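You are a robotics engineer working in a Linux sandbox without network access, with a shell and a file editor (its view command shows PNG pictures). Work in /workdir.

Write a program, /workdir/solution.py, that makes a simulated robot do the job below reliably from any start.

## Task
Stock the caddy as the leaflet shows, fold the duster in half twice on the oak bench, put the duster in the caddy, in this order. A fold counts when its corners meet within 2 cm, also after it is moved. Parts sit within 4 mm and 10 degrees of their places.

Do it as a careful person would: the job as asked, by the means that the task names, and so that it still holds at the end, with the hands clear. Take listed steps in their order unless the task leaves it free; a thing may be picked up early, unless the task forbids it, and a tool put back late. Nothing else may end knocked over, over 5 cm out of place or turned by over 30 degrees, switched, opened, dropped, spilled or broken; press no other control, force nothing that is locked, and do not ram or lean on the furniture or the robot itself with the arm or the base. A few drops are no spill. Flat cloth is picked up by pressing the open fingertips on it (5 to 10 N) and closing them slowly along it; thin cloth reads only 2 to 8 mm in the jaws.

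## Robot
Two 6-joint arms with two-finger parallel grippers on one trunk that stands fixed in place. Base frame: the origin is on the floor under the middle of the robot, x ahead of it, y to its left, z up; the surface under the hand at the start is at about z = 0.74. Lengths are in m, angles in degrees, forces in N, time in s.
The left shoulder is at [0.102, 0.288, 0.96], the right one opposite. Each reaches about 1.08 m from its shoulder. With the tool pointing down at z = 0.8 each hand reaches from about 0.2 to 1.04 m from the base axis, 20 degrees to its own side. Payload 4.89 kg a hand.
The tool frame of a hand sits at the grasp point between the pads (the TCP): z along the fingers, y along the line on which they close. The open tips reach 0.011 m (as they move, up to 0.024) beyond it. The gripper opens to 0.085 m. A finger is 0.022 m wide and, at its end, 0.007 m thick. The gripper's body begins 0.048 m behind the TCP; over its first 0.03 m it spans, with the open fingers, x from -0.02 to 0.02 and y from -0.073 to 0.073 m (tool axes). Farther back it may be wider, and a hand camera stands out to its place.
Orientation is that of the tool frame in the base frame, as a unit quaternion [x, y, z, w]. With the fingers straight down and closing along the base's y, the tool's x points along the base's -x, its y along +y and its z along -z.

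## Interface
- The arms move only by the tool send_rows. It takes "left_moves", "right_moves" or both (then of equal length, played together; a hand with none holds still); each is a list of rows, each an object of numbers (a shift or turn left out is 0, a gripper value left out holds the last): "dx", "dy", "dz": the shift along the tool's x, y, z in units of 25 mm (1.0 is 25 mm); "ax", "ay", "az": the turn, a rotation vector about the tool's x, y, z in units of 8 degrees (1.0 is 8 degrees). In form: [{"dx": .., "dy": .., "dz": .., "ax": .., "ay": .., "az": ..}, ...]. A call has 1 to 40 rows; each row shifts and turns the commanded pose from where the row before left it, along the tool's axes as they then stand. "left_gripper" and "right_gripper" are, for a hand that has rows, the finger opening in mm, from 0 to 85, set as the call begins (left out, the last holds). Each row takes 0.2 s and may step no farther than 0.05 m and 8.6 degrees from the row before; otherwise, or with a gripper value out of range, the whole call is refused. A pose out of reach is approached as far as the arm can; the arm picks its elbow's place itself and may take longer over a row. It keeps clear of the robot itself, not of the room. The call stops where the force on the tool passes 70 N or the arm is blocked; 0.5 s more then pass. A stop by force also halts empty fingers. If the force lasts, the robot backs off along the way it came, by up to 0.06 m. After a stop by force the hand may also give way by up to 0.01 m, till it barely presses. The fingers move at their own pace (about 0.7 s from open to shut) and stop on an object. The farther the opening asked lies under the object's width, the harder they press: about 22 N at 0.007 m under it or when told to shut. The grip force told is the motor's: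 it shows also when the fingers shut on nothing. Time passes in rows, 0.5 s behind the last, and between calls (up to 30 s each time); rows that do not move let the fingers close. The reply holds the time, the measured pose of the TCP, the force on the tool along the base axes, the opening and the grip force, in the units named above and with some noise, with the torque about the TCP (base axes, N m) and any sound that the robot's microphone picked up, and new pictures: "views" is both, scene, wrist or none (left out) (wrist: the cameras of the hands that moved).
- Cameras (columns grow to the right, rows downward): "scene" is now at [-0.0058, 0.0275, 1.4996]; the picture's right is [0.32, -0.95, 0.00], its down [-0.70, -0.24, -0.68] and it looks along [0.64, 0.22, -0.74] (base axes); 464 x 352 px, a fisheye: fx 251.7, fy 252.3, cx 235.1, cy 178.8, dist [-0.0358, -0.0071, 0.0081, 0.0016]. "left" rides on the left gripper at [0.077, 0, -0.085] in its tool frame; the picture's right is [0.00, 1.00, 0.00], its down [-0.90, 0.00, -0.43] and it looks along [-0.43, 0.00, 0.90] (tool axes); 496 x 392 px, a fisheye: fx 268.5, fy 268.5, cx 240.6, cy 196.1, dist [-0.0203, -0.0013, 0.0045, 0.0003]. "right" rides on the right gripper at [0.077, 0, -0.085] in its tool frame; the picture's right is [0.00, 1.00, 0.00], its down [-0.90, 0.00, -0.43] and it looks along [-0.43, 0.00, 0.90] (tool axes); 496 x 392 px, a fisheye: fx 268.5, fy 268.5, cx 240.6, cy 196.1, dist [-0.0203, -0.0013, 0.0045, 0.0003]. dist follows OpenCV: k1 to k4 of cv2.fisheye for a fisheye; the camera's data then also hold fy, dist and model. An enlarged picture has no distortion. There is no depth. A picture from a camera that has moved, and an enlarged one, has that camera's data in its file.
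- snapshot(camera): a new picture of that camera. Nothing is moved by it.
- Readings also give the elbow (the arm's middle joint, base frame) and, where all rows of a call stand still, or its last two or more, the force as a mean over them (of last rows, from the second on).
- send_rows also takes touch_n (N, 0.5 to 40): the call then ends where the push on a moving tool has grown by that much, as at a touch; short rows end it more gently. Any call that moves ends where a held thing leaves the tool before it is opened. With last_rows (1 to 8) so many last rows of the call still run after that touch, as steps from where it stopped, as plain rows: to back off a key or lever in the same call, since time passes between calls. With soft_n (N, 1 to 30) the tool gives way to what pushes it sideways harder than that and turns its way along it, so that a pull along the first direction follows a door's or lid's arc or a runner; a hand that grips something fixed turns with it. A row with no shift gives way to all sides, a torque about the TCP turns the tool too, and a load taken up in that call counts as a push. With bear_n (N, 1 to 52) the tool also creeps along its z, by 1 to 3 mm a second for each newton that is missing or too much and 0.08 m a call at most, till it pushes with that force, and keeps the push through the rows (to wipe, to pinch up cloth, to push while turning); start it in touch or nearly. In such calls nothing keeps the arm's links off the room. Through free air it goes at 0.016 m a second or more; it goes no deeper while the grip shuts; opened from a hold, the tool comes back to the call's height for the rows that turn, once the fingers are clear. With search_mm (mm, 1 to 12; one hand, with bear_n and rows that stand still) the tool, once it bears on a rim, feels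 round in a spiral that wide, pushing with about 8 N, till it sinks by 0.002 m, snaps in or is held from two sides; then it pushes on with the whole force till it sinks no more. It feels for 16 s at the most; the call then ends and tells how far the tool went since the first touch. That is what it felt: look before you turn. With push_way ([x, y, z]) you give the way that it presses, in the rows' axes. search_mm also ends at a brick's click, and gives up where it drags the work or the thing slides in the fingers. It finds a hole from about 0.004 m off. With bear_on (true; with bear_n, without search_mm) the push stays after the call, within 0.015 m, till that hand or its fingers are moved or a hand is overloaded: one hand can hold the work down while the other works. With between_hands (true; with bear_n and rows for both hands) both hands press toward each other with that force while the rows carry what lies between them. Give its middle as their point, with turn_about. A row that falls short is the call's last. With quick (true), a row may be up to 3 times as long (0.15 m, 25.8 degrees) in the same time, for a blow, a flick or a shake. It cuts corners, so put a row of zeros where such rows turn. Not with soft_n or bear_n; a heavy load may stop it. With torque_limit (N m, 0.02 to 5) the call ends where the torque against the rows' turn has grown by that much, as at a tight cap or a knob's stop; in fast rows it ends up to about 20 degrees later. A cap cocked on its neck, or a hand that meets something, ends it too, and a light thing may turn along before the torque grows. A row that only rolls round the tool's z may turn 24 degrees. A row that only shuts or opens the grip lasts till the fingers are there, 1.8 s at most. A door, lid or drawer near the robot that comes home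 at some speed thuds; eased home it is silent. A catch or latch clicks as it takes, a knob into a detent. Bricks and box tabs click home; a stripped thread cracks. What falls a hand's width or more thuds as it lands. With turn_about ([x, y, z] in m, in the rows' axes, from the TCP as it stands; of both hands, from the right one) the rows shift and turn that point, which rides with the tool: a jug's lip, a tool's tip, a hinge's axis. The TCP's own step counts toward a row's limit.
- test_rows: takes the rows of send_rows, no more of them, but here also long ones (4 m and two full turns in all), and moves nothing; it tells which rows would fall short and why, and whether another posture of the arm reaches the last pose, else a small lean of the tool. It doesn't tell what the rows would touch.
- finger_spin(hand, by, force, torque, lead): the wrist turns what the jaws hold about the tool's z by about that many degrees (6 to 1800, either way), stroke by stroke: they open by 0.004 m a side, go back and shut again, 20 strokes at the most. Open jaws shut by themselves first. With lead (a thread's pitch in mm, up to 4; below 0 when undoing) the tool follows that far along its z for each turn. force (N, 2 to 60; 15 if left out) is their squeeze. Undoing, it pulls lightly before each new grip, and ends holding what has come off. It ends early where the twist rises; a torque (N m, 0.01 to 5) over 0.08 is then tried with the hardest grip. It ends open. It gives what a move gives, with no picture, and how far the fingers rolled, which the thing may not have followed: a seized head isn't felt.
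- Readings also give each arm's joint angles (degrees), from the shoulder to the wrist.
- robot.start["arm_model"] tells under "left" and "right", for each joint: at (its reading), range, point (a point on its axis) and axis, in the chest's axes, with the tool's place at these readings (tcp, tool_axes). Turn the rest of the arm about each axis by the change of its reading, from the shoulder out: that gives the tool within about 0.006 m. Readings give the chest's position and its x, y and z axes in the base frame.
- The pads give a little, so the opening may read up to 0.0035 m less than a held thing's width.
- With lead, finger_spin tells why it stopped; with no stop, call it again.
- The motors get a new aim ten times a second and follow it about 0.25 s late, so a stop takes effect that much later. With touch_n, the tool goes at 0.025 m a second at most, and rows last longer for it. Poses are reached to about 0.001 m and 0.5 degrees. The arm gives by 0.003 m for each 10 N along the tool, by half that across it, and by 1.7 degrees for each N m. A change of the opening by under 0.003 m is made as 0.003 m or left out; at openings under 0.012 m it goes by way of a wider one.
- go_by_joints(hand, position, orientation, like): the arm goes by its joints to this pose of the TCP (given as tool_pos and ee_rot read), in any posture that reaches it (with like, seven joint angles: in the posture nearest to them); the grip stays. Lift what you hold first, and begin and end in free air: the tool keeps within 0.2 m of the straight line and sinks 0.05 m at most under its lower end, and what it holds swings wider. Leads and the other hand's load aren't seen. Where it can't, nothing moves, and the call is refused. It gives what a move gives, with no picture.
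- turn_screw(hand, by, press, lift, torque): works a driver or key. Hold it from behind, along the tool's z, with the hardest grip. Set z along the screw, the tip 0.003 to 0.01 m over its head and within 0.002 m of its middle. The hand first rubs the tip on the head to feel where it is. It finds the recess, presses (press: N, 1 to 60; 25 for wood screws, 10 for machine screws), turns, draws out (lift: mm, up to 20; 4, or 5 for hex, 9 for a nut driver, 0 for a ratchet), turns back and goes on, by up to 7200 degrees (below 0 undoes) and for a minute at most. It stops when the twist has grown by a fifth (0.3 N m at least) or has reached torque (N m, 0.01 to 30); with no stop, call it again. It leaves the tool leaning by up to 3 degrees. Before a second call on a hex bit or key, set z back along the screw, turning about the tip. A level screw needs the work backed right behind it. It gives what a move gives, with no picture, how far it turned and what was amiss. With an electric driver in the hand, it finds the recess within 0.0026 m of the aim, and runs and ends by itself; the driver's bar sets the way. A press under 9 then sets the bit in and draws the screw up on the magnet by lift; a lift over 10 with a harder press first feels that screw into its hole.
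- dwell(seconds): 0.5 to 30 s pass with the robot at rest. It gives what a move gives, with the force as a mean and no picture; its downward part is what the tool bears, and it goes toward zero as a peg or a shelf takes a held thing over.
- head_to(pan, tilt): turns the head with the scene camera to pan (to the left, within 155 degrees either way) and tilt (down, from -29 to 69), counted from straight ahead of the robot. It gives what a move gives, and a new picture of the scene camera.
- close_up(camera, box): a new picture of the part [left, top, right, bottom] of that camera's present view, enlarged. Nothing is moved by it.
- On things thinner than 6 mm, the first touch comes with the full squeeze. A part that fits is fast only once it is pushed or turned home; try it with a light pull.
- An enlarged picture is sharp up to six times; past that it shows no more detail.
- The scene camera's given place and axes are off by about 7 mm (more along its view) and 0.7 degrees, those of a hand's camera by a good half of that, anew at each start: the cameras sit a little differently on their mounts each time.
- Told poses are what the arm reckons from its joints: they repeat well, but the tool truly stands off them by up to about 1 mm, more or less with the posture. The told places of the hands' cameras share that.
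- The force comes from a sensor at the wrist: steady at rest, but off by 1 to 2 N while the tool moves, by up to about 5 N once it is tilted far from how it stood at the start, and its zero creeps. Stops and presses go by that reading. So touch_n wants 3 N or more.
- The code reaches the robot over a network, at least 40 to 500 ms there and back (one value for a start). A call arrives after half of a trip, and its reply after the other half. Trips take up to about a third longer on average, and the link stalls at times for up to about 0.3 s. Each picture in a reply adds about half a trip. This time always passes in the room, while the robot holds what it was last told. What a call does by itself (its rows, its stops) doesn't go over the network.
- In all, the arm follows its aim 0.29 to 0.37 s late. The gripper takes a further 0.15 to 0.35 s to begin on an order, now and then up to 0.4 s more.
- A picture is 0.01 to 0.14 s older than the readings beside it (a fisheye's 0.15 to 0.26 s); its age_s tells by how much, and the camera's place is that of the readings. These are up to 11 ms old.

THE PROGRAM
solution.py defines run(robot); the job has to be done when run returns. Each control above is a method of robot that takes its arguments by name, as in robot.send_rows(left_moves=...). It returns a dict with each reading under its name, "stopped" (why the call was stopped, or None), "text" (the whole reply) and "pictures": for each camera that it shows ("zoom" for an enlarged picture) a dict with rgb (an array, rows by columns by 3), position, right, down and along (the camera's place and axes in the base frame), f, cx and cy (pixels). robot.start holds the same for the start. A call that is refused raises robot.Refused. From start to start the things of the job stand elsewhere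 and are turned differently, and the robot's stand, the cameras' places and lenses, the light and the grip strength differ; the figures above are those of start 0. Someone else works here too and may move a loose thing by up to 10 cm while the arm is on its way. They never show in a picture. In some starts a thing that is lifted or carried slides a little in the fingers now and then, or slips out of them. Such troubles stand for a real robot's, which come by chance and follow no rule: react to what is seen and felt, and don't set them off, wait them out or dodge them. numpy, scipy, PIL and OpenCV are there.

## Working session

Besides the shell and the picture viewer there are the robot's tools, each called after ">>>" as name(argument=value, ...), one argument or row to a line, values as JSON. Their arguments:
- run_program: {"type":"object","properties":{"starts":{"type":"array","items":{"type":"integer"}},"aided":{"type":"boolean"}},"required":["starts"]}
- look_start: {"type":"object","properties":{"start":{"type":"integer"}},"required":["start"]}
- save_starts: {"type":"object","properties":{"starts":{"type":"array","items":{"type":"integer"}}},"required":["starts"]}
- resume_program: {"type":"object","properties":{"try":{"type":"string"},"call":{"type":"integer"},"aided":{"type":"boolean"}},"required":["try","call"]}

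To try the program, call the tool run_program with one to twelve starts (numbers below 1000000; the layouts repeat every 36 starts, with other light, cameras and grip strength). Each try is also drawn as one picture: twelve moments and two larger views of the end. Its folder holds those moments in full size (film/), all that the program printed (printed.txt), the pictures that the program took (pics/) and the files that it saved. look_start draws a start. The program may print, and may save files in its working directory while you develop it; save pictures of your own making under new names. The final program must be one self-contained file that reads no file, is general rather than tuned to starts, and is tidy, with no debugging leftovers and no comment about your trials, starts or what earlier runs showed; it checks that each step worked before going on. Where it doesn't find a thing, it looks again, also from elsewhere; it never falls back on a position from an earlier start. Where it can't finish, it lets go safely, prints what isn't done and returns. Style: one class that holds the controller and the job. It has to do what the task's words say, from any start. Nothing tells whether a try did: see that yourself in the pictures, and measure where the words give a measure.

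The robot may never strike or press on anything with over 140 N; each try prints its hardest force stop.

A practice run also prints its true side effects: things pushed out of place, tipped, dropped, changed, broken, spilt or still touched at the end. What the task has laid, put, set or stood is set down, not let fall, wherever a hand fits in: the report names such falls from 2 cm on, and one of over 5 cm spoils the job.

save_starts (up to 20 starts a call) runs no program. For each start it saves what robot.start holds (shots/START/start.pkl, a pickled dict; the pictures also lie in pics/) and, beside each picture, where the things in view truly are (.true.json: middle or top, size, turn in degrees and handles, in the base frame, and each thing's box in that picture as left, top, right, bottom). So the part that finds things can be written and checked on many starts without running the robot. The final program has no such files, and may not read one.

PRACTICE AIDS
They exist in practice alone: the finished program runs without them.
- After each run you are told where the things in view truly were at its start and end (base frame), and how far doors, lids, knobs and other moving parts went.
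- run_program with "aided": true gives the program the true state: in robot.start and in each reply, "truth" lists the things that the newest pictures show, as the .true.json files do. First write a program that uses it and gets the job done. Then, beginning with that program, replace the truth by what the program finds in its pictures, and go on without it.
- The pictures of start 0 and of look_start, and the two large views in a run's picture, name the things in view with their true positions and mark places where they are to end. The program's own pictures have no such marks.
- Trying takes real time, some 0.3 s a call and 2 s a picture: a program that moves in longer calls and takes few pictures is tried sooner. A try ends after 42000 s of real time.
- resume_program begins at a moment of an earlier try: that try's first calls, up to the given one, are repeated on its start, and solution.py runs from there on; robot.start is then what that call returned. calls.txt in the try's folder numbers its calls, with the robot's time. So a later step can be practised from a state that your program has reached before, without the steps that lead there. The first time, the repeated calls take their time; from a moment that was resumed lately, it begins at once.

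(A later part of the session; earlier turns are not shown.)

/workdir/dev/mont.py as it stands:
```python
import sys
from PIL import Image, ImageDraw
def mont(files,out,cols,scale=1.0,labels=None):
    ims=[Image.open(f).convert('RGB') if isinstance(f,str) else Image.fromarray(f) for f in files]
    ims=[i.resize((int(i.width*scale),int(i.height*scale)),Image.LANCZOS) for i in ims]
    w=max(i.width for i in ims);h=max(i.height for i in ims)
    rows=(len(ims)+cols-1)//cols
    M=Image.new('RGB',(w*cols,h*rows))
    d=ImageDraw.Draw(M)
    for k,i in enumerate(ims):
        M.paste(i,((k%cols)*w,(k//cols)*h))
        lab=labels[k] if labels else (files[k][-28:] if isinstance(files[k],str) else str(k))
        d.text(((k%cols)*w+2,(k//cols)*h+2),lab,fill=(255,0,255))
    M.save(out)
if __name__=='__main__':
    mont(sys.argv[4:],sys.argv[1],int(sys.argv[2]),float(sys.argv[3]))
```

View /tmp/m1.png

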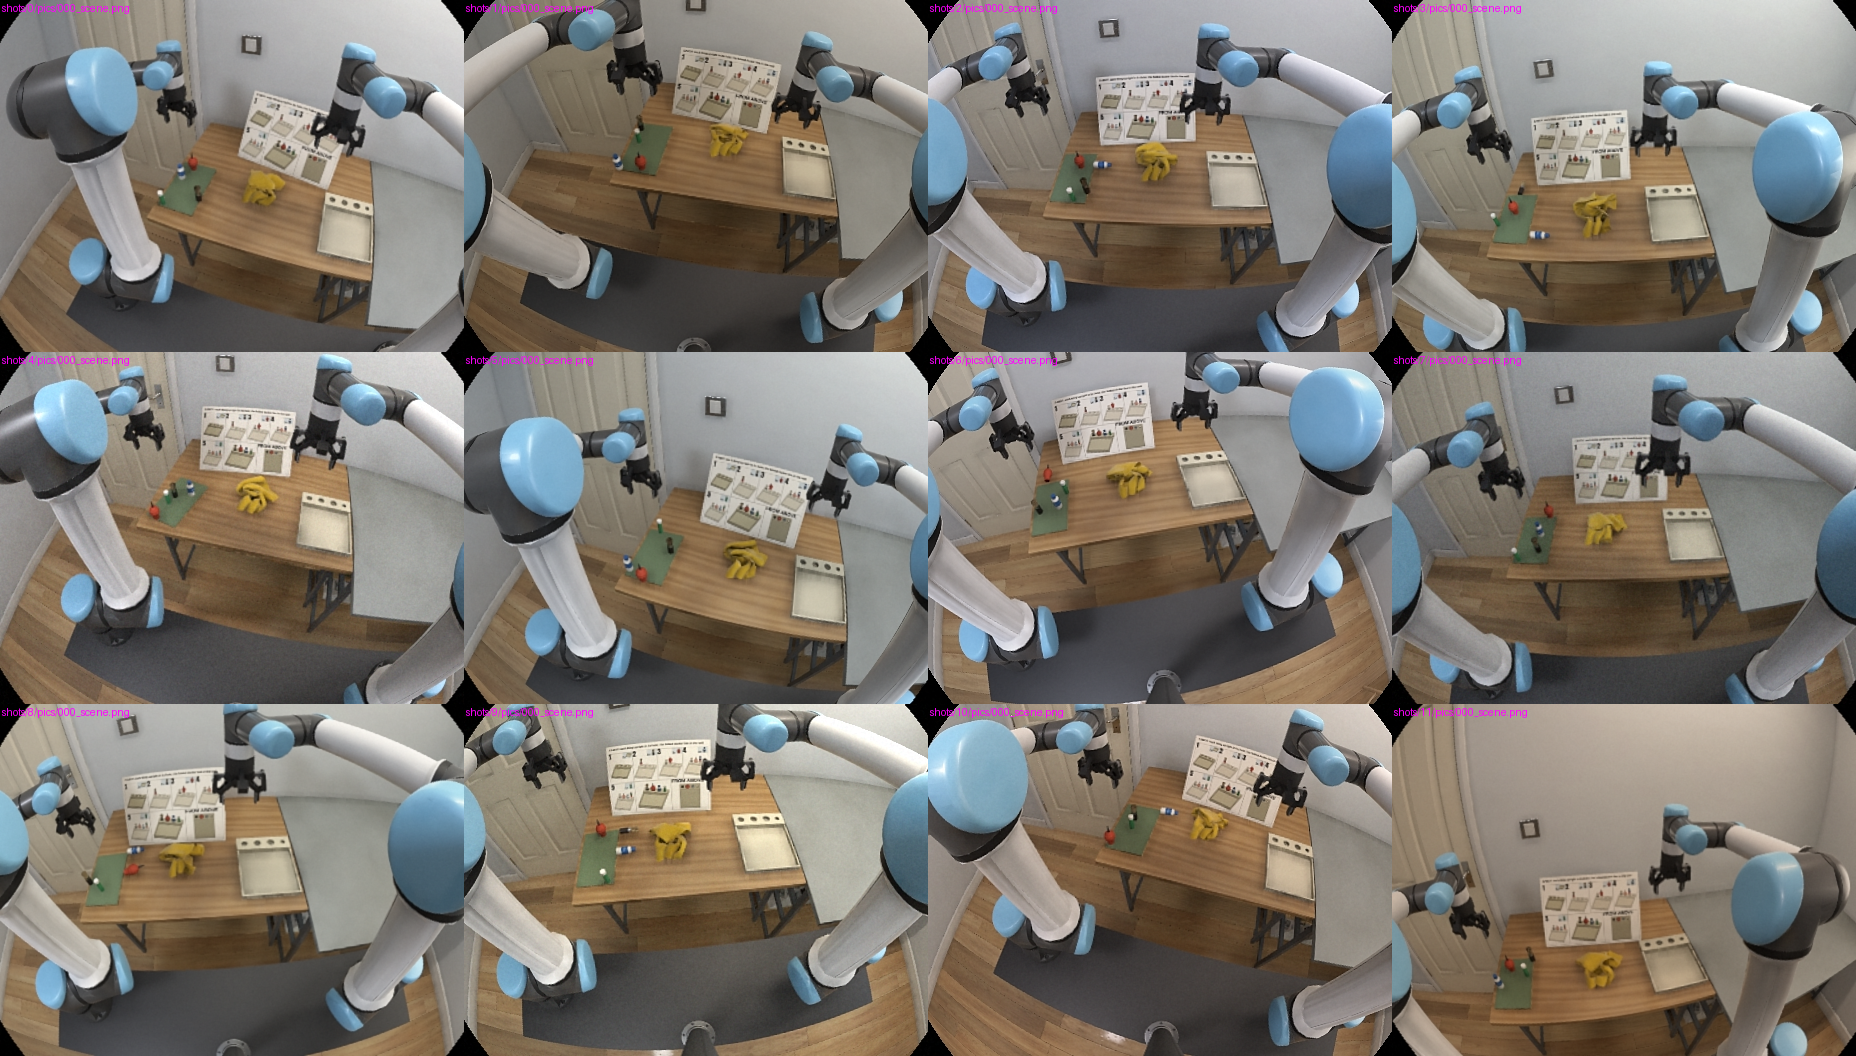

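```bash
cd /workdir; cat > dev/summ2.py <<'E'
import json,pickle,numpy as np
for s in range(36):
    T={}
    for c in ('scene','left','right'):
        for t in json.load(open(f'shots/{s}/pics/000_{c}.true.json'))['things']:
            T[t['name']+('_top' if 'top' in t else '')]=t
    cad=np.array(T['caddy']['centre'][:2])
    b=cad+[0.13,0.305]
    o=f"{s:2d} bench {b.round(3)} cad{T['caddy']['yaw']} "
    for k in ('stubby brush','air puffer','cleaner bottle','swab tube'):
        t=T.get(k)
        if t is None: o+='  ---'; continue
        p=np.array(t['centre'][:2])-b
        o+=f"| {k[:3]} {p[0]:+.2f} {p[1]:+.2f} "+(f"L{t['yaw']:+4.0f} t{t['tilt']}" if t['tilt']>20 else '        ')
    for k in ('duster','cleaning job board','leaflet'):
        t=T.get(k)
        if t is None: o+='  ---'; continue
        p=np.array(t['centre'][:2])-b
        o+=f"| {k[:3]} {p[0]:+.2f} {p[1]:+.2f} {t.get('yaw',t.get('lies_open'))}"
    print(o, [k for k in T if k not in ('stubby brush','air puffer','cleaner bottle','swab tube','duster','cleaning job board','leaflet','caddy','caddy_top','oak bench_top')], T.get('oak bench_top',{}).get('top'))
E
python3 dev/summ2.py
cat > solution.py <<'E'
import numpy as np
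from PIL import Image
def run(robot):
    print([m for m in dir(robot) if not m.startswith('_')])
    t=robot.start.get('truth')
    print(t)
    r=robot.send_rows(right_moves=[{"dy":-1.5}]*6,left_moves=[{"dy":0.5}]*6)
    print(r['text'])
    r=robot.head_to(pan=5,tilt=36)
    print(r['text'])
    print(r.get('truth'))
    tr=r['truth']
    tr=tr['things'] if isinstance(tr,dict) and 'things' in tr else tr
    try:
        box=[x for x in tr if x['name']=='leaflet'][0]['box']
    except Exception as e:
        print(e); box=[180,130,300,240]
    l,t,rr,b=box
    r=robot.close_up(camera='scene',box=[l-3,t-3,rr+3,b+3])
    print(r['text'])
    print({k:(v if k!='rgb' else v.shape) for k,v in r['pictures']['zoom'].items()})
    mx=(l+rr)//2; my=(t+b)//2
    for bx in ([l,t,mx+5,my+5],[mx-5,t,rr,my+5],[l,my-5,mx+5,b],[mx-5,my-5,rr,b]):
        r=robot.close_up(camera='scene',box=bx)
E
```

```text
 0 bench [0.678 0.08 ] cad-90.0 | stu -0.18 +0.26         | air -0.04 +0.35         | cle -0.10 +0.38         | swa -0.24 +0.39         | dus -0.04 +0.06 0.21| cle -0.13 +0.33 -90.0| lea +0.17 -0.02 -99.0 [] [0.678, 0.08, 0.74]
 1 bench [ 0.728 -0.02 ] cad-90.0 | stu -0.05 +0.38         | air -0.24 +0.32         | cle -0.25 +0.41         | swa -0.12 +0.37         | dus -0.04 +0.02 0.21| cle -0.14 +0.33 -91.0| lea +0.15 +0.06 -96.0 [] [0.728, -0.02, 0.74]
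 2 bench [0.728 0.03 ] cad-90.0 | stu -0.20 +0.26         | air -0.08 +0.32         | cle -0.07 +0.22 L  +0 t90| swa -0.24 +0.31         | dus -0.04 +0.02 0.24| cle -0.13 +0.34 -90.0| lea +0.17 +0.06 -85.0 [] [0.728, 0.03, 0.74]
 3 bench [0.728 0.08 ] cad-90.0 | stu +0.03 +0.34 L -92 t90| air -0.10 +0.34         | cle -0.22 +0.21 L  -2 t90| swa -0.17 +0.40         | dus -0.11 +0.01 0.26| cle -0.13 +0.33 -90.0| lea +0.16 +0.07 -87.0 [] [0.728, 0.08, 0.74]
 4 bench [0.778 0.13 ] cad-90.0 | stu -0.14 +0.32         | air -0.27 +0.35         | cle -0.11 +0.26         | swa -0.18 +0.33         | dus -0.06 -0.00 0.22| cle -0.16 +0.30 -103.0  --- [] [0.778, 0.13, 0.74]
 5 bench [0.678 0.03 ] cad-90.0 | stu -0.10 +0.28         | air -0.25 +0.33         | cle -0.22 +0.40         | swa -0.01 +0.36         | dus -0.06 +0.01 0.22| cle -0.13 +0.34 -90.0| lea +0.17 +0.01 -96.0 [] [0.678, 0.03, 0.74]
 6 bench [ 0.728 -0.02 ] cad-90.0 | stu -0.15 +0.38         | air +0.05 +0.36 L -98 t80| cle -0.14 +0.30         | swa -0.08 +0.26         | dus -0.07 +0.01 0.19| cle -0.13 +0.34 -90.0  --- [] None
 7 bench [0.778 0.03 ] cad-90.0 | stu -0.20 +0.31         | air -0.01 +0.29         | cle -0.11 +0.31         | swa -0.24 +0.38         | dus -0.08 +0.06 0.22| cle -0.13 +0.34 -90.0  --- [] [0.778, 0.03, 0.74]
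 8 bench [0.678 0.13 ] cad-90.0 | stu -0.15 +0.41         | air -0.11 +0.21 L  +5 t80| cle -0.00 +0.22 L  +4 t90| swa -0.19 +0.34         | dus -0.06 +0.02 0.19| cle -0.13 +0.34 -90.0| lea +0.12 +0.05 -93.0 [] [0.678, 0.13, 0.74]
 9 bench [ 0.678 -0.02 ] cad-90.0 | stu -0.02 +0.22 L+180 t90| air -0.02 +0.33         | cle -0.12 +0.22 L  +2 t90| swa -0.25 +0.28         | dus -0.09 +0.05 0.21| cle -0.13 +0.34 -90.0| lea +0.17 +0.08 -93.0 [] [0.678, -0.02, 0.74]
10 bench [ 0.728 -0.02 ] cad-90.0 | stu -0.09 +0.35         | air -0.23 +0.39         | cle -0.01 +0.22 L-176 t90| swa -0.14 +0.34         | dus -0.02 +0.06 0.2| cle -0.13 +0.34 -90.0| lea +0.18 -0.02 -95.0 [] [0.728, -0.02, 0.74]
11 bench [ 0.728 -0.02 ] cad-90.0 | stu -0.02 +0.26         | air -0.07 +0.35         | cle -0.15 +0.39         | swa -0.10 +0.28         | dus -0.09 -0.01 0.22| cle -0.14 +0.33 -90.0| lea +0.14 -0.01 -94.0 [] [0.728, -0.02, 0.74]
12 bench [ 0.728 -0.02 ] cad-90.0 | stu -0.16 +0.33         | air -0.24 +0.31         | cle -0.03 +0.41         | swa +0.02 +0.34 L +89 t89| dus -0.05 +0.02 0.21| cle -0.14 +0.34 -90.0  --- [] None
13 bench [ 0.678 -0.07 ] cad-90.0 | stu -0.14 +0.31         | air -0.18 +0.19 L -23 t80| cle -0.25 +0.38         | swa -0.29 +0.32 L -93 t89| dus -0.11 +0.03 0.19| cle -0.13 +0.34 -90.0| lea +0.16 +0.11 -95.0 [] [0.678, -0.07, 0.74]
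14 bench [0.778 0.08 ] cad-90.0 | stu -0.25 +0.32         | air -0.14 +0.31         | cle +0.04 +0.31 L +90 t90| swa -0.22 +0.27         | dus -0.08 +0.03 0.2| cle -0.13 +0.33 -90.0  --- [] [0.778, 0.08, 0.74]
15 bench [ 0.728 -0.02 ] cad-90.0 | stu -0.01 +0.33         | air -0.01 +0.40         | cle -0.28 +0.29 L -90 t90| swa -0.07 +0.35         | dus -0.11 -0.01 0.2| cle -0.12 +0.33 -90.0| lea +0.16 +0.03 -94.0 [] [0.728, -0.02, 0.74]
16 bench [ 0.728 -0.02 ] cad-90.0 | stu -0.07 +0.39         | air +0.07 +0.37 L -57 t80| cle -0.10 +0.22 L-180 t90| swa -0.14 +0.33         | dus -0.10 +0.05 0.2| cle -0.13 +0.34 -90.0| lea +0.17 -0.01 -84.0 [] [0.728, -0.02, 0.74]
17 bench [0.678 0.03 ] cad-90.0 | stu -0.05 +0.22 L-180 t90| air -0.15 +0.38         | cle -0.20 +0.31         | swa -0.02 +0.36         | dus -0.04 +0.04 0.21| cle -0.13 +0.34 -90.0| lea +0.15 +0.02 -84.0 [] [0.678, 0.03, 0.74]
18 bench [ 0.728 -0.02 ] cad-90.0 | stu +0.04 +0.33 L +85 t90| air -0.19 +0.27         | cle -0.12 +0.28         | swa -0.25 +0.34         | dus -0.10 +0.06 0.2| cle -0.13 +0.31 -96.0| lea +0.15 -0.00 -91.0 [] [0.728, -0.02, 0.74]
19 bench [0.678 0.13 ] cad-90.0 | stu -0.23 +0.29         | air -0.05 +0.32         | cle -0.16 +0.34         | swa -0.11 +0.34         | dus -0.03 +0.02 0.21| cle -0.14 +0.30 -96.0| lea +0.17 +0.10 -81.0 [] None
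20 bench [ 0.728 -0.02 ] cad-90.0 | stu -0.09 +0.34         | air -0.15 +0.38         | cle -0.07 +0.40         | swa -0.24 +0.28         | dus -0.05 +0.05 0.2| cle -0.15 +0.33 -86.0| lea +0.14 +0.08 -85.0 [] [0.728, -0.02, 0.74]
21 bench [0.678 0.08 ] cad-90.0 | stu -0.02 +0.28         | air -0.10 +0.29         | cle -0.26 +0.31         | swa -0.16 +0.27         | dus -0.07 -0.00 0.25| cle -0.14 +0.31 -100.0| lea +0.16 +0.06 -101.0 [] [0.678, 0.08, 0.74]
22 bench [ 0.678 -0.02 ] cad-90.0 | stu -0.19 +0.36         | air -0.01 +0.26         | cle -0.14 +0.34         | swa -0.02 +0.41         | dus -0.07 +0.01 0.25| cle -0.13 +0.34 -90.0| lea +0.18 +0.07 -95.0 [] [0.678, -0.02, 0.74]
23 bench [0.678 0.03 ] cad-90.0 | stu -0.00 +0.36         | air -0.11 +0.40         | cle -0.02 +0.41         | swa -0.19 +0.26         | dus -0.04 +0.07 0.2| cle -0.11 +0.33 -88.0| lea +0.17 -0.01 -87.0 [] [0.678, 0.03, 0.74]
24 bench [0.678 0.08 ] cad-90.0 | stu -0.18 +0.27         | air -0.06 +0.40         | cle -0.22 +0.37         | swa -0.26 +0.23 L+174 t89| dus -0.14 +0.01 0.21| cle -0.13 +0.33 -90.0| lea +0.16 +0.03 -86.0 [] [0.678, 0.08, 0.74]
25 bench [0.678 0.03 ] cad-90.0 | stu -0.25 +0.40         | air -0.05 +0.40         | cle +0.03 +0.34 L +90 t90| swa -0.15 +0.30         | dus -0.08 +0.02 0.19| cle -0.13 +0.34 -90.0| lea +0.15 +0.02 -95.0 [] [0.678, 0.03, 0.74]
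26 bench [0.678 0.03 ] cad-90.0 | stu -0.24 +0.38         | air -0.06 +0.27         | cle -0.13 +0.33         | swa -0.22 +0.23 L-180 t89| dus -0.01 +0.06 0.21| cle -0.13 +0.34 -90.0| lea +0.18 +0.08 -82.0 [] [0.678, 0.03, 0.74]
27 bench [0.778 0.03 ] cad-90.0 | stu -0.27 +0.26 L -81 t90| air -0.12 +0.40         | cle -0.23 +0.39         | swa -0.13 +0.35         | dus -0.08 +0.03 0.21| cle -0.10 +0.33 -90.0  --- [] [0.778, 0.03, 0.74]
28 bench [0.778 0.08 ] cad-90.0 | stu -0.03 +0.28         | air -0.07 +0.34         | cle -0.10 +0.27         | swa -0.16 +0.23 L  -1 t89| dus -0.02 +0.03 0.17| cle -0.14 +0.33 -90.0  --- [] None
29 bench [ 0.728 -0.02 ] cad-90.0 | stu -0.15 +0.40         | air +0.05 +0.26 L -90 t80| cle -0.13 +0.29         | swa -0.18 +0.27         | dus -0.02 +0.03 0.2| cle -0.13 +0.34 -90.0| lea +0.14 -0.00 -91.0 [] None
30 bench [0.678 0.08 ] cad-90.0 | stu -0.25 +0.30         | air -0.05 +0.40         | cle -0.12 +0.29         | swa -0.23 +0.41         | dus -0.09 -0.01 0.2| cle -0.13 +0.33 -90.0| lea +0.17 +0.07 -90.0 [] [0.678, 0.08, 0.74]
31 bench [0.678 0.03 ] cad-90.0 | stu -0.01 +0.35         | air -0.01 +0.28         | cle -0.12 +0.30         | swa -0.18 +0.40         | dus -0.06 +0.06 0.21| cle -0.13 +0.34 -90.0| lea +0.14 -0.02 -96.0 [] [0.678, 0.03, 0.74]
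32 bench [0.728 0.13 ] cad-90.0 | stu +0.03 +0.25 L-108 t90| air -0.25 +0.38         | cle -0.22 +0.29         | swa -0.15 +0.38         | dus -0.08 +0.04 0.2| cle -0.13 +0.34 -90.0  --- [] [0.728, 0.13, 0.74]
33 bench [0.678 0.03 ] cad-90.0 | stu -0.09 +0.37         | air -0.24 +0.29         | cle -0.06 +0.26         | swa -0.17 +0.36         | dus -0.03 +0.07 0.2| cle -0.13 +0.32 -87.0| lea +0.13 -0.00 -92.0 [] [0.678, 0.03, 0.74]
34 bench [ 0.778 -0.07 ] cad-90.0 | stu -0.11 +0.39         | air -0.31 +0.40 L -81 t80| cle -0.03 +0.37         | swa -0.16 +0.37         | dus -0.10 +0.01 0.2| cle -0.13 +0.34 -90.0| lea +0.19 -0.01 -93.0 [] [0.778, -0.07, 0.74]
35 bench [0.678 0.03 ] cad-90.0 | stu -0.10 +0.35         | air -0.16 +0.19 L-175 t80| cle -0.13 +0.30         | swa -0.26 +0.38         | dus -0.09 +0.01 0.2| cle -0.14 +0.34 -90.0| lea +0.16 +0.12 -86.0 [] [0.678, 0.03, 0.74]
```

>>> run_program(
  starts=[0],
  aided=true,
)

```text
start 0: the program ran to its end; ended at 4 s after 7 calls; force stops 0; side effects: none; picture: runs/003_start0/film.png
truly, at the start (base frame, m): stubby brush middle [0.499, 0.344, 0.786], turned -158.0 degrees; air puffer middle [0.643, 0.434, 0.795], turned 141.0 degrees; cleaner bottle middle [0.582, 0.459, 0.785], turned 41.0 degrees; swab tube middle [0.435, 0.467, 0.783], turned -29.0 degrees; duster middle [0.638, 0.136, 0.759], its own corners [[0.581, 0.111, 0.741], [0.549, 0.187, 0.741], [0.624, 0.12, 0.776], [0.659, 0.075, 0.741]], 21% lying open; oak bench top [0.678, 0.08, 0.74], turned -90.0 degrees; caddy top [0.521, -0.225, 0.746], turned -90.0 degrees; cleaning job board middle [0.548, 0.415, 0.744], turned -90.0 degrees; caddy middle [0.548, -0.225, 0.755], turned -90.0 degrees; leaflet middle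 [0.846, 0.062, 0.873], turned -99.0 degrees
truly, at the end (base frame, m): stubby brush middle [0.499, 0.344, 0.786], turned -158.0 degrees; air puffer middle [0.643, 0.434, 0.795], turned 141.0 degrees; cleaner bottle middle [0.582, 0.459, 0.785], turned 41.0 degrees; swab tube middle [0.435, 0.467, 0.783], turned -29.0 degrees; duster middle [0.638, 0.136, 0.759], its own corners [[0.581, 0.111, 0.741], [0.549, 0.187, 0.741], [0.624, 0.12, 0.776], [0.659, 0.075, 0.741]], 21% lying open; oak bench top [0.678, 0.08, 0.74], turned -90.0 degrees; caddy top [0.521, -0.225, 0.746], turned -90.0 degrees; cleaning job board middle [0.548, 0.415, 0.744], turned -90.0 degrees; caddy middle [0.548, -0.225, 0.755], turned -90.0 degrees; door lever middle [1.022, 0.711, 1.021], turned to -0.0 degrees (shut 0.0, open 40.0)
truly, parts that move: door lever turns from 0 (shut) to 40 (open) degrees: -0 at the start, -0 to -0 on the way, -0 at the end
 [-0.5, -0.3, -0.1]
left_torque: [0.03, -0.1, -0.02]
left_grip_width: 0.0852
left_gripper_force: 0.1
left_joint angles: [-24.8, 11.9, 0.0, 97.8, 109.8, 90.0, -24.8]
left_elbow: [0.143, 0.4501, 1.3759]
right_tool_pos: [0.5564, -0.2898, 1.0785]
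right_ee_rot: [0.0, 1.0, 0.0, 0.0]
right_wrist_force: [-0.4, 0.3, -0.1]
right_torque: [-0.06, -0.04, 0.01]
right_grip_width: 0.0852
right_gripper_force: 0.0
right_joint angles: [-0.4, 1.2, 0.0, 98.3, 99.4, 90.0, -0.4]
right_elbow: [0.069, -0.4128, 1.3849]
chest position: [-0.0001, -0.0, 0.9601]
chest axes: [[1.0, 0.0, 0.0], [0.0, 1.0, 0.0], [0.0, 0.0, 1.0]]
head pan, tilt: [5.1, 35.9]
[{'name': 'stubby brush', 'centre': [0.499, 0.344, 0.786], 'size': [0.025, 0.025, 0.075], 'yaw': -158.0, 'tilt': 0, 'foot_top_z': [0.749, 0.824]}, {'name': 'air puffer', 'centre': [0.643, 0.434, 0.795], 'size': [0.042, 0.04, 0.092], 'yaw': 141.0, 'tilt': 0, 'foot_top_z': [0.749, 0.841]}, {'name': 'cleaner bottle', 'centre': [0.582, 0.459, 0.785], 'size': [0.028, 0.028, 0.072], 'yaw': 41.0, 'tilt': 0, 'foot_top_z': [0.749, 0.821]}, {'name': 'swab tube', 'centre': [0.435, 0.467, 0.783], 'size': [0.019, 0.019, 0.068], 'yaw': -29.0, 'tilt': 0, 'foot_top_z': [0.749, 0.817]}, {'name': 'duster', 'centre': [0.638, 0.136, 0.759], 'corners': [[0.549, 0.187, 0.741], [0.565, 0.077, 0.77], [0.695, 0.052, 0.75], [0.715, 0.201, 0.751]], 'top_z': 0.791, 'own_corners': [[0.581, 0.111, 0.741], [0.549, 0.187, 0.741], [0.624, 0.12, 0.776], [0.659, 0.075, 0.741]], 'lies_open': 0.21}, {'name': 'oak bench', 'top': [0.678, 0.08, 0.74], 'size': [0.842, 0.63], 'yaw': -90.0}, {'name': 'caddy', 'top': [0.521, -0.225, 0.746], 'size': [0.198, 0.196], 'yaw': -90.0}, {'name': 'cleaning job board', 'centre': [0.548, 0.415, 0.744], 'size': [0.15, 0.25, 0.009], 'yaw': -90.0, 'tilt': 0, 'foot_top_z': [0.74, 0.749]}, {'name': 'caddy', 'centre': [0.548, -0.225, 0.755], 'size': [0.212, 0.264, 0.03], 'yaw': -90.0, 'tilt': 0, 'foot_top_z': [0.74, 0.77]}, {'name': 'door lever', 'centre': [1.022, 0.711, 1.021], 'handles': [[0.944, 0.742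, 1.022]], 'moves': 'turns', 'axis': [-1.0, 0.0, 0.0], 'pivot': [1.002, 0.672, 1.02], 'now': -0.0, 'shut_open': [0.0, 40.0]}]
list index out of range
3.50 times; it has an f, cx and cy of its own
{'position': array([0.0078, 0.0083, 1.5177]), 'right': array([ 0.0888, -0.996 ,  0.    ]), 'down': array([-0.5843, -0.0521, -0.8099]), 'along': array([ 0.8067,  0.0719, -0.5866]), 'f': 882.1, 'cx': 212.8, 'cy': 208.1, 'age_s': 0.198, 'rgb': (464, 464, 3)}
```

```bash
cd /workdir; ls runs/003_start0 runs/003_start0/pics runs/003_start0/film; cat runs/003_start0/calls.txt; head -c 1500 runs/003_start0/printed.txt; python3 dev/mont.py /tmp/m1.png 3 1.3 runs/003_start0/pics/*zoom*.png
```

```text
runs/003_start0:
calls.txt
film
film.png
pics
printed.txt
solution.py

runs/003_start0/film:
00_0s.png
01_0s.png
02_0s.png
03_3s.png
04_3s.png
05_3s.png
06_3s.png
07_3s.png
08_3s.png
09_4s.png
10_4s.png
11_4s.png

runs/003_start0/pics:
000_left.json
000_left.png
000_right.json
000_right.png
000_scene.json
000_scene.png
002_scene.json
002_scene.png
003_zoom.json
003_zoom.png
004_zoom.json
004_zoom.png
005_zoom.json
005_zoom.png
006_zoom.json
006_zoom.png
007_zoom.json
007_zoom.png
1 1.9 s send_rows
2 3.2 s head_to
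3 3.4 s close_up
4 3.5 s close_up
5 3.7 s close_up
6 3.8 s close_up
7 4.0 s close_up
['Refused', 'start']
[{'name': 'stubby brush', 'centre': [0.499, 0.344, 0.786], 'size': [0.025, 0.025, 0.075], 'yaw': -158.0, 'tilt': 0, 'foot_top_z': [0.749, 0.824]}, {'name': 'air puffer', 'centre': [0.643, 0.434, 0.795], 'size': [0.042, 0.04, 0.092], 'yaw': 141.0, 'tilt': 0, 'foot_top_z': [0.749, 0.841]}, {'name': 'cleaner bottle', 'centre': [0.582, 0.459, 0.785], 'size': [0.028, 0.028, 0.072], 'yaw': 41.0, 'tilt': 0, 'foot_top_z': [0.749, 0.821]}, {'name': 'swab tube', 'centre': [0.435, 0.467, 0.783], 'size': [0.019, 0.019, 0.068], 'yaw': -29.0, 'tilt': 0, 'foot_top_z': [0.749, 0.817]}, {'name': 'duster', 'centre': [0.638, 0.136, 0.759], 'corners': [[0.549, 0.187, 0.741], [0.565, 0.077, 0.77], [0.695, 0.052, 0.75], [0.715, 0.201, 0.751]], 'top_z': 0.791, 'own_corners': [[0.581, 0.111, 0.741], [0.549, 0.187, 0.741], [0.624, 0.12, 0.776], [0.659, 0.075, 0.741]], 'lies_open': 0.21}, {'name': 'oak bench', 'top': [0.678, 0.08, 0.74], 'size': [0.842, 0.63], 'yaw': -90.0}, {'name': 'caddy', 'top': [0.521, -0.225, 0.746], 'size': [0.198, 0.196], 'yaw': -90.0}, {'name': 'cleaning job board', 'centre': [0.548, 0.415, 0.744], 'size': [0.15, 0.25, 0.009], 'yaw': -90.0, 'tilt': 0, 'foot_top_z': [0.74, 0.749]}, {'name': 'caddy', 'centre': [0.548, -0.225, 0.755], 'size': [0.212, 0.264, 0.03], 'yaw': -90.0, 'tilt': 0, 'foot_top_z': [0.74, 0.77]}, {'name': 'leaflet', 'centre': [0.846, 0.062, 0.873], 'size': [0.42, 0.193, 0.265], 'yaw': -99.0, 'tilt': 0, 'foot_top_z': [0.74, 1.005]}]
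time_
```

View /tmp/m1.png

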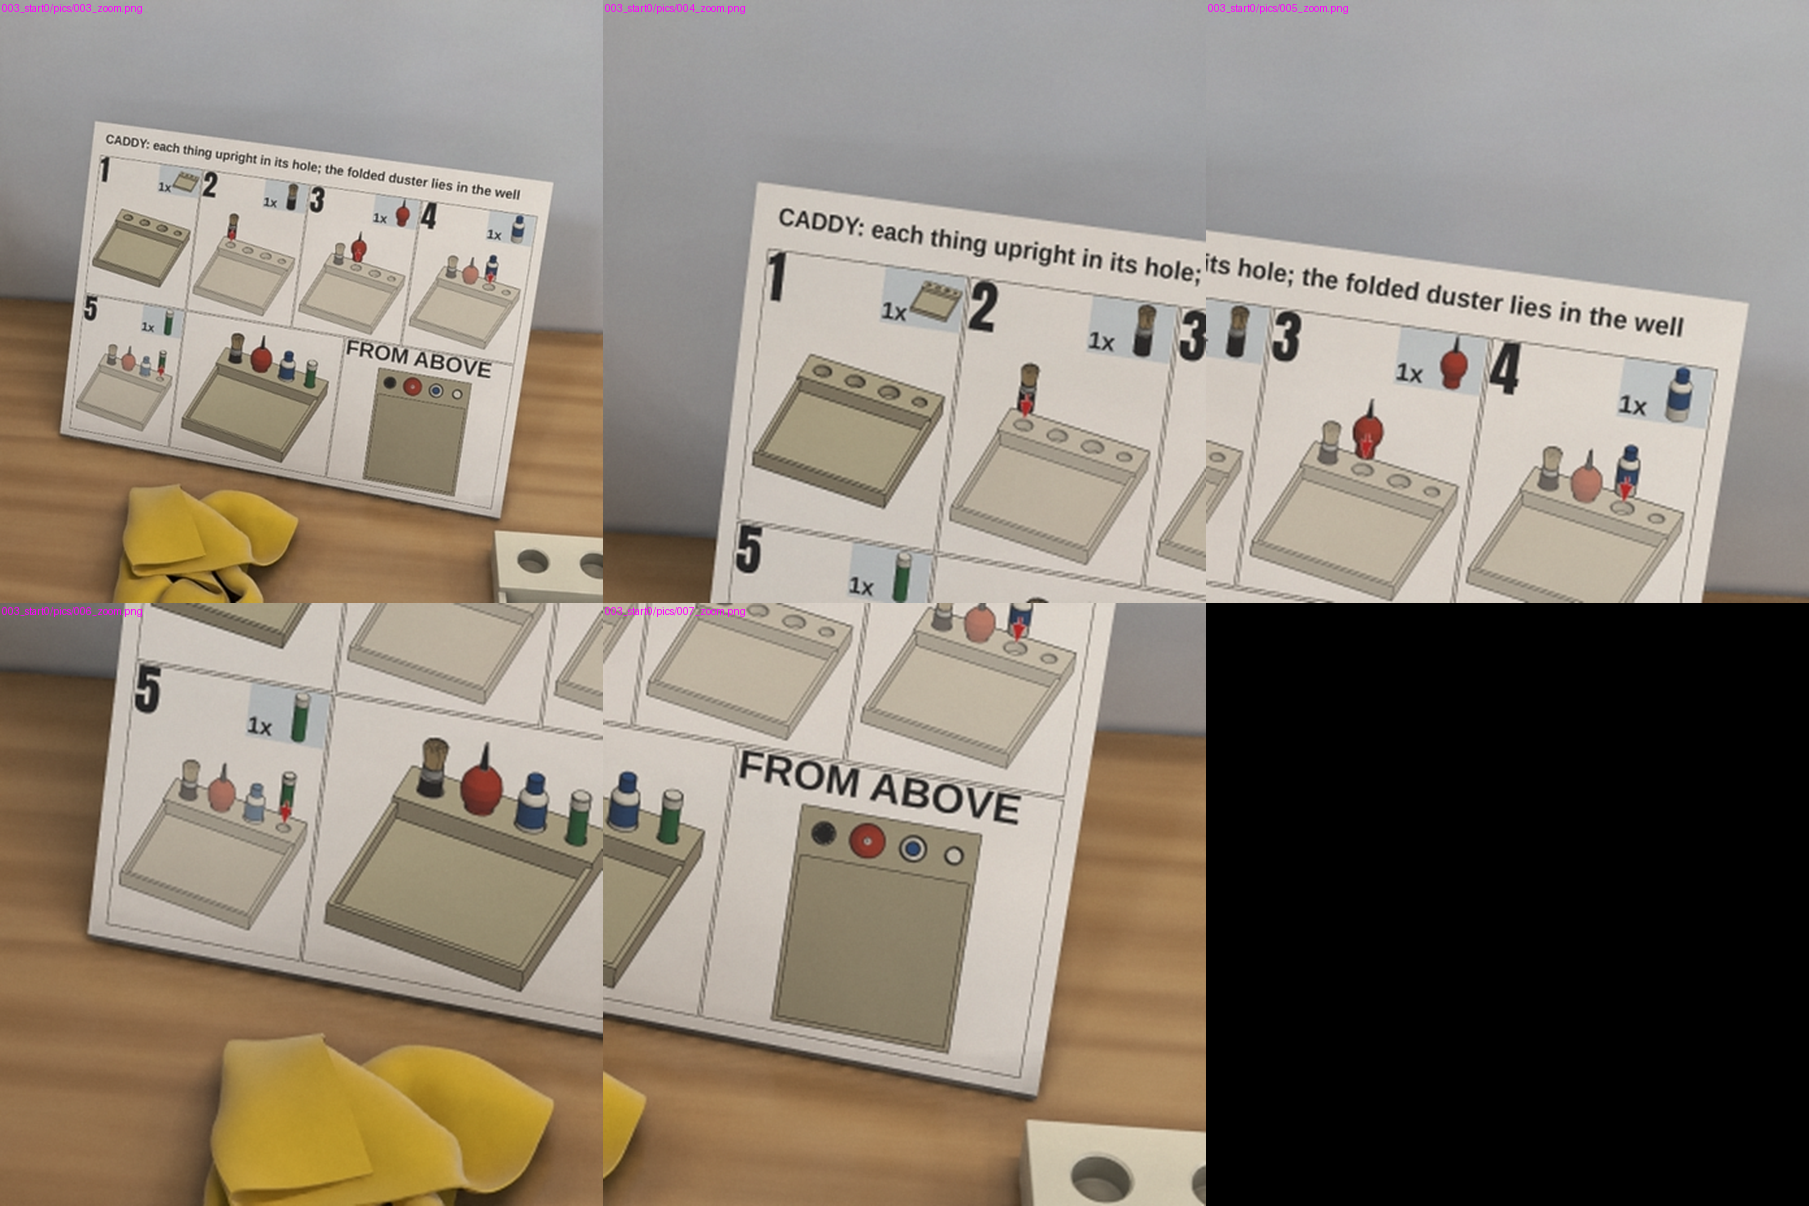

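View /workdir/runs/003_start0/film.png

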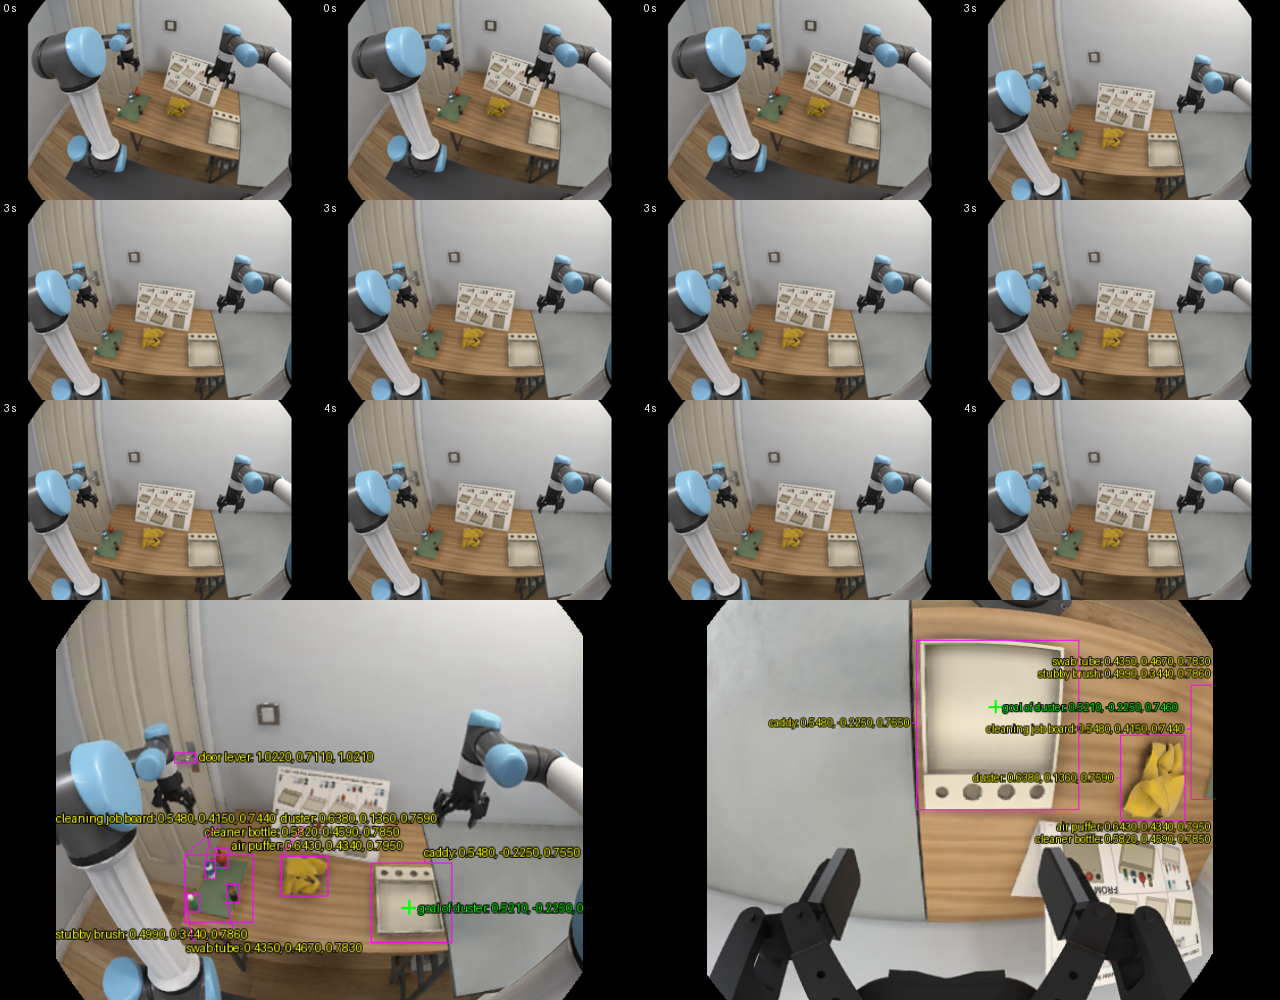

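```bash
cd /workdir
cat > dev/base.py <<'E'
import numpy as np, cv2, time, pickle
from scipy.spatial.transform import Rotation as Rot, Slerp
from PIL import Image
np.set_printoptions(precision=4,suppress=True,linewidth=200)
HANDS=('left','right')
def unit(v):
    v=np.asarray(v,float); return v/np.linalg.norm(v)
def down(yaw=0.,lean=0.,roll=0.):
    """Tool pointing down, turned by yaw about z; lean>0 swings the fingertips toward the tool's -x (away from camera)."""
    return Rot.from_euler('z',yaw,degrees=True)*Rot.from_quat([0,1,0,0])*Rot.from_euler('y',-lean,degrees=True)*Rot.from_euler('x',roll,degrees=True)
def frame(z,x):
    z=unit(z); x=unit(np.asarray(x,float)-np.dot(x,z)*z)
    return Rot.from_matrix(np.c_[x,np.cross(z,x),z])
class View:
    def __init__(s,p):
        s.rgb=p.get('rgb'); s.pos=np.array(p['position'],float)
        s.R=Rot.from_matrix(np.c_[p['right'],p['down'],p['along']]).as_matrix()
        s.f=np.array([p['f'],p.get('fy',p['f'])]); s.c=np.array([p['cx'],p['cy']]); s.dist=p.get('dist')
    def project(s,P):
        q=(np.asarray(P,float)-s.pos)@s.R
        if s.dist is None: return q[...,:2]/q[...,2:]*s.f+s.c
        r=np.hypot(q[...,0],q[...,1])+1e-12; t=np.arctan2(r,q[...,2]); k=s.dist
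        d=t*(1+t*t*(k[0]+t*t*(k[1]+t*t*(k[2]+t*t*k[3]))))
        return q[...,:2]*(d/r)[...,None]*s.f+s.c
    def rays(s,px):
        m=(np.asarray(px,float)-s.c)/s.f
        if s.dist is None: q=np.concatenate([m,np.ones_like(m[...,:1])],-1)
        else:
            d=np.hypot(m[...,0],m[...,1])+1e-12; t=d.copy(); k=s.dist
            for _ in range(8): t=d/(1+t*t*(k[0]+t*t*(k[1]+t*t*(k[2]+t*t*k[3]))))
            q=np.concatenate([m*(np.sin(t)/d)[...,None],np.cos(t)[...,None]],-1)
        q=q@s.R.T
        return q/np.linalg.norm(q,axis=-1,keepdims=True)
    def on_plane(s,px,z):
        d=s.rays(px); return s.pos+d*((z-s.pos[2])/d[...,2:])
class Bot:
    def __init__(s,robot):
        s.robot=robot; s.last=robot.start; s.full={}; s.t0=time.time(); s.take(robot.start)
    def take(s,r):
        if 'left_tool_pos' in r: s.last=r
        for c,p in r.get('pictures',{}).items():
            if c!='zoom': s.full[c]=View(p)
        if r.get('truth') is not None: s.truth=r['truth']
        return r
    def T(s,name,top=False):
        for t in s.truth:
            if t['name']==name and ('top' in t)==top: return t
    def pos(s,h): return np.array(s.last[h+'_tool_pos'],float)
    def rot(s,h): return Rot.from_quat(s.last[h+'_ee_rot'])
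    def force(s,h): return np.array(s.last[h+'_wrist_force'],float)
    def width(s,h): return s.last[h+'_grip_width']
    def say(s,tag,h=None):
        o=f"{tag}: t={s.last['time_s']} real={time.time()-s.t0:.0f} stop={s.last.get('stopped')}"
        for k in ([h] if h else HANDS): o+=f" | {k[0]} {s.pos(k)} F{s.force(k)} w{s.width(k)} g{s.last[k+'_gripper_force']}"
        print(o,flush=True)
    def rows(s,paths,step=0.04,turn=8.,still=0):
        """paths: hand -> list of (pos,rot) waypoints, equal length"""
        out={h:[] for h in paths}; cur={h:(s.pos(h),s.rot(h)) for h in paths}
        for i in range(len(next(iter(paths.values())))):
            tgt={h:(cur[h][0] if paths[h][i][0] is None else np.array(paths[h][i][0],float),cur[h][1] if paths[h][i][1] is None else paths[h][i][1]) for h in paths}
            n=max(max(np.linalg.norm(tgt[h][0]-cur[h][0])/step,np.degrees((cur[h][1].inv()*tgt[h][1]).magnitude())/turn) for h in paths)
            n=max(1,int(np.ceil(n-1e-6)))
            for h in paths:
                p,R=cur[h]; dp=(tgt[h][0]-p)/n; w=(R.inv()*tgt[h][1]).as_rotvec()/n
                for k in range(n):
                    d=R.inv().apply(dp)/0.025; a=np.degrees(w)/8
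                    out[h].append(dict(zip(('dx','dy','dz','ax','ay','az'),map(float,(*d,*a)))))
                    R=R*Rot.from_rotvec(w)
                cur[h]=tgt[h]
        for h in paths: out[h]+=[{'dx':0.0}]*still
        return out
    def go(s,paths,step=0.04,turn=8.,grip=None,still=0,views=None,**kw):
        rows=s.rows(paths,step,turn,still); n=len(next(iter(rows.values())))
        for i in range(0,n,40):
            a={h+'_moves':r[i:i+40] for h,r in rows.items()}
            if grip is not None and i==0:
                for h in rows:
                    g=grip.get(h) if isinstance(grip,dict) else grip
                    if g is not None: a[h+'_gripper']=float(g)
            if views and i+40>=n: a['views']=views
            r=s.take(s.robot.send_rows(**a,**kw))
            if r['stopped']: break
        return r
    def move(s,h,p=None,R=None,**kw): return s.go({h:[(p,R)]},**kw)
    def hold(s,hs,n,**kw):
        hs=[hs] if isinstance(hs,str) else hs
        a={h+'_moves':[{'dx':0.0}]*n for h in hs}
        g=kw.pop('grip',None)
        if g is not None:
            for h in hs: a[h+'_gripper']=float(g)
        return s.take(s.robot.send_rows(**a,**kw))
    def snap(s,c):
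        s.take(s.robot.snapshot(camera=c)); return s.full[c]
    def camnow(s,c):
        if c=='scene': return s.full[c]
        v=s.full[c]; w=View.__new__(View); w.__dict__.update(v.__dict__)
        R=s.rot(c); w.pos=s.pos(c)+R.apply([0.077,0,-0.085])
        w.R=R.as_matrix()@np.c_[[0,1,0],[-0.903,0,-0.4297],[-0.4297,0,0.903]]
        return w
    def zoom(s,c,P,r):
        v=s.camnow(c); P=np.asarray(P,float); m=v.project(P); h=r/np.linalg.norm(P-v.pos)*v.f[0]
        H,W=v.rgb.shape[:2]
        box=[int(max(0,m[0]-h)),int(max(0,m[1]-h)),int(min(W,m[0]+h)),int(min(H,m[1]+h))]
        r=s.take(s.robot.close_up(camera=c,box=box)); return View(r['pictures']['zoom'])
    def look(s,P):
        d=np.asarray(P,float)-[0,0,1.5]
        s.take(s.robot.head_to(pan=float(np.degrees(np.arctan2(d[1],d[0]))),tilt=float(np.degrees(np.arctan2(-d[2],np.hypot(d[0],d[1]))))))
    def cloth(s,tag=''):
        t=s.T('duster')
        if t is None: print(tag,'no duster'); return None
        C=np.array(t['own_corners']); e=[np.linalg.norm(C[i]-C[(i+1)%4]) for i in range(4)]
        print(tag,'corners',C.tolist(),'open',t['lies_open'],'top',t['top_z'],'sides',np.round(e,3),flush=True); return C
E
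cat > dev/mk.sh <<'E'
#!/bin/bash
cd /workdir; cat dev/base.py "$@" > solution.py; python3 -m py_compile solution.py
E
chmod +x dev/mk.sh
cat > dev/e1.py <<'E'
def run(robot):
    b=Bot(robot)
    cad=np.array(b.T('caddy')['centre']); B=cad+[0.13,0.305,0]
    b.go({'right':[(cad+[0.05,0,0.25],down())],'left':[(B+[-0.1,0.36,0.28],down())]})
    b.look(B+[0.1,0.04,0.1])
    b.zoom('scene',B+[0.15,0.05,0.12],0.26)
    b.say('a')
E
dev/mk.sh dev/e1.py
```

```text
(no output)
```

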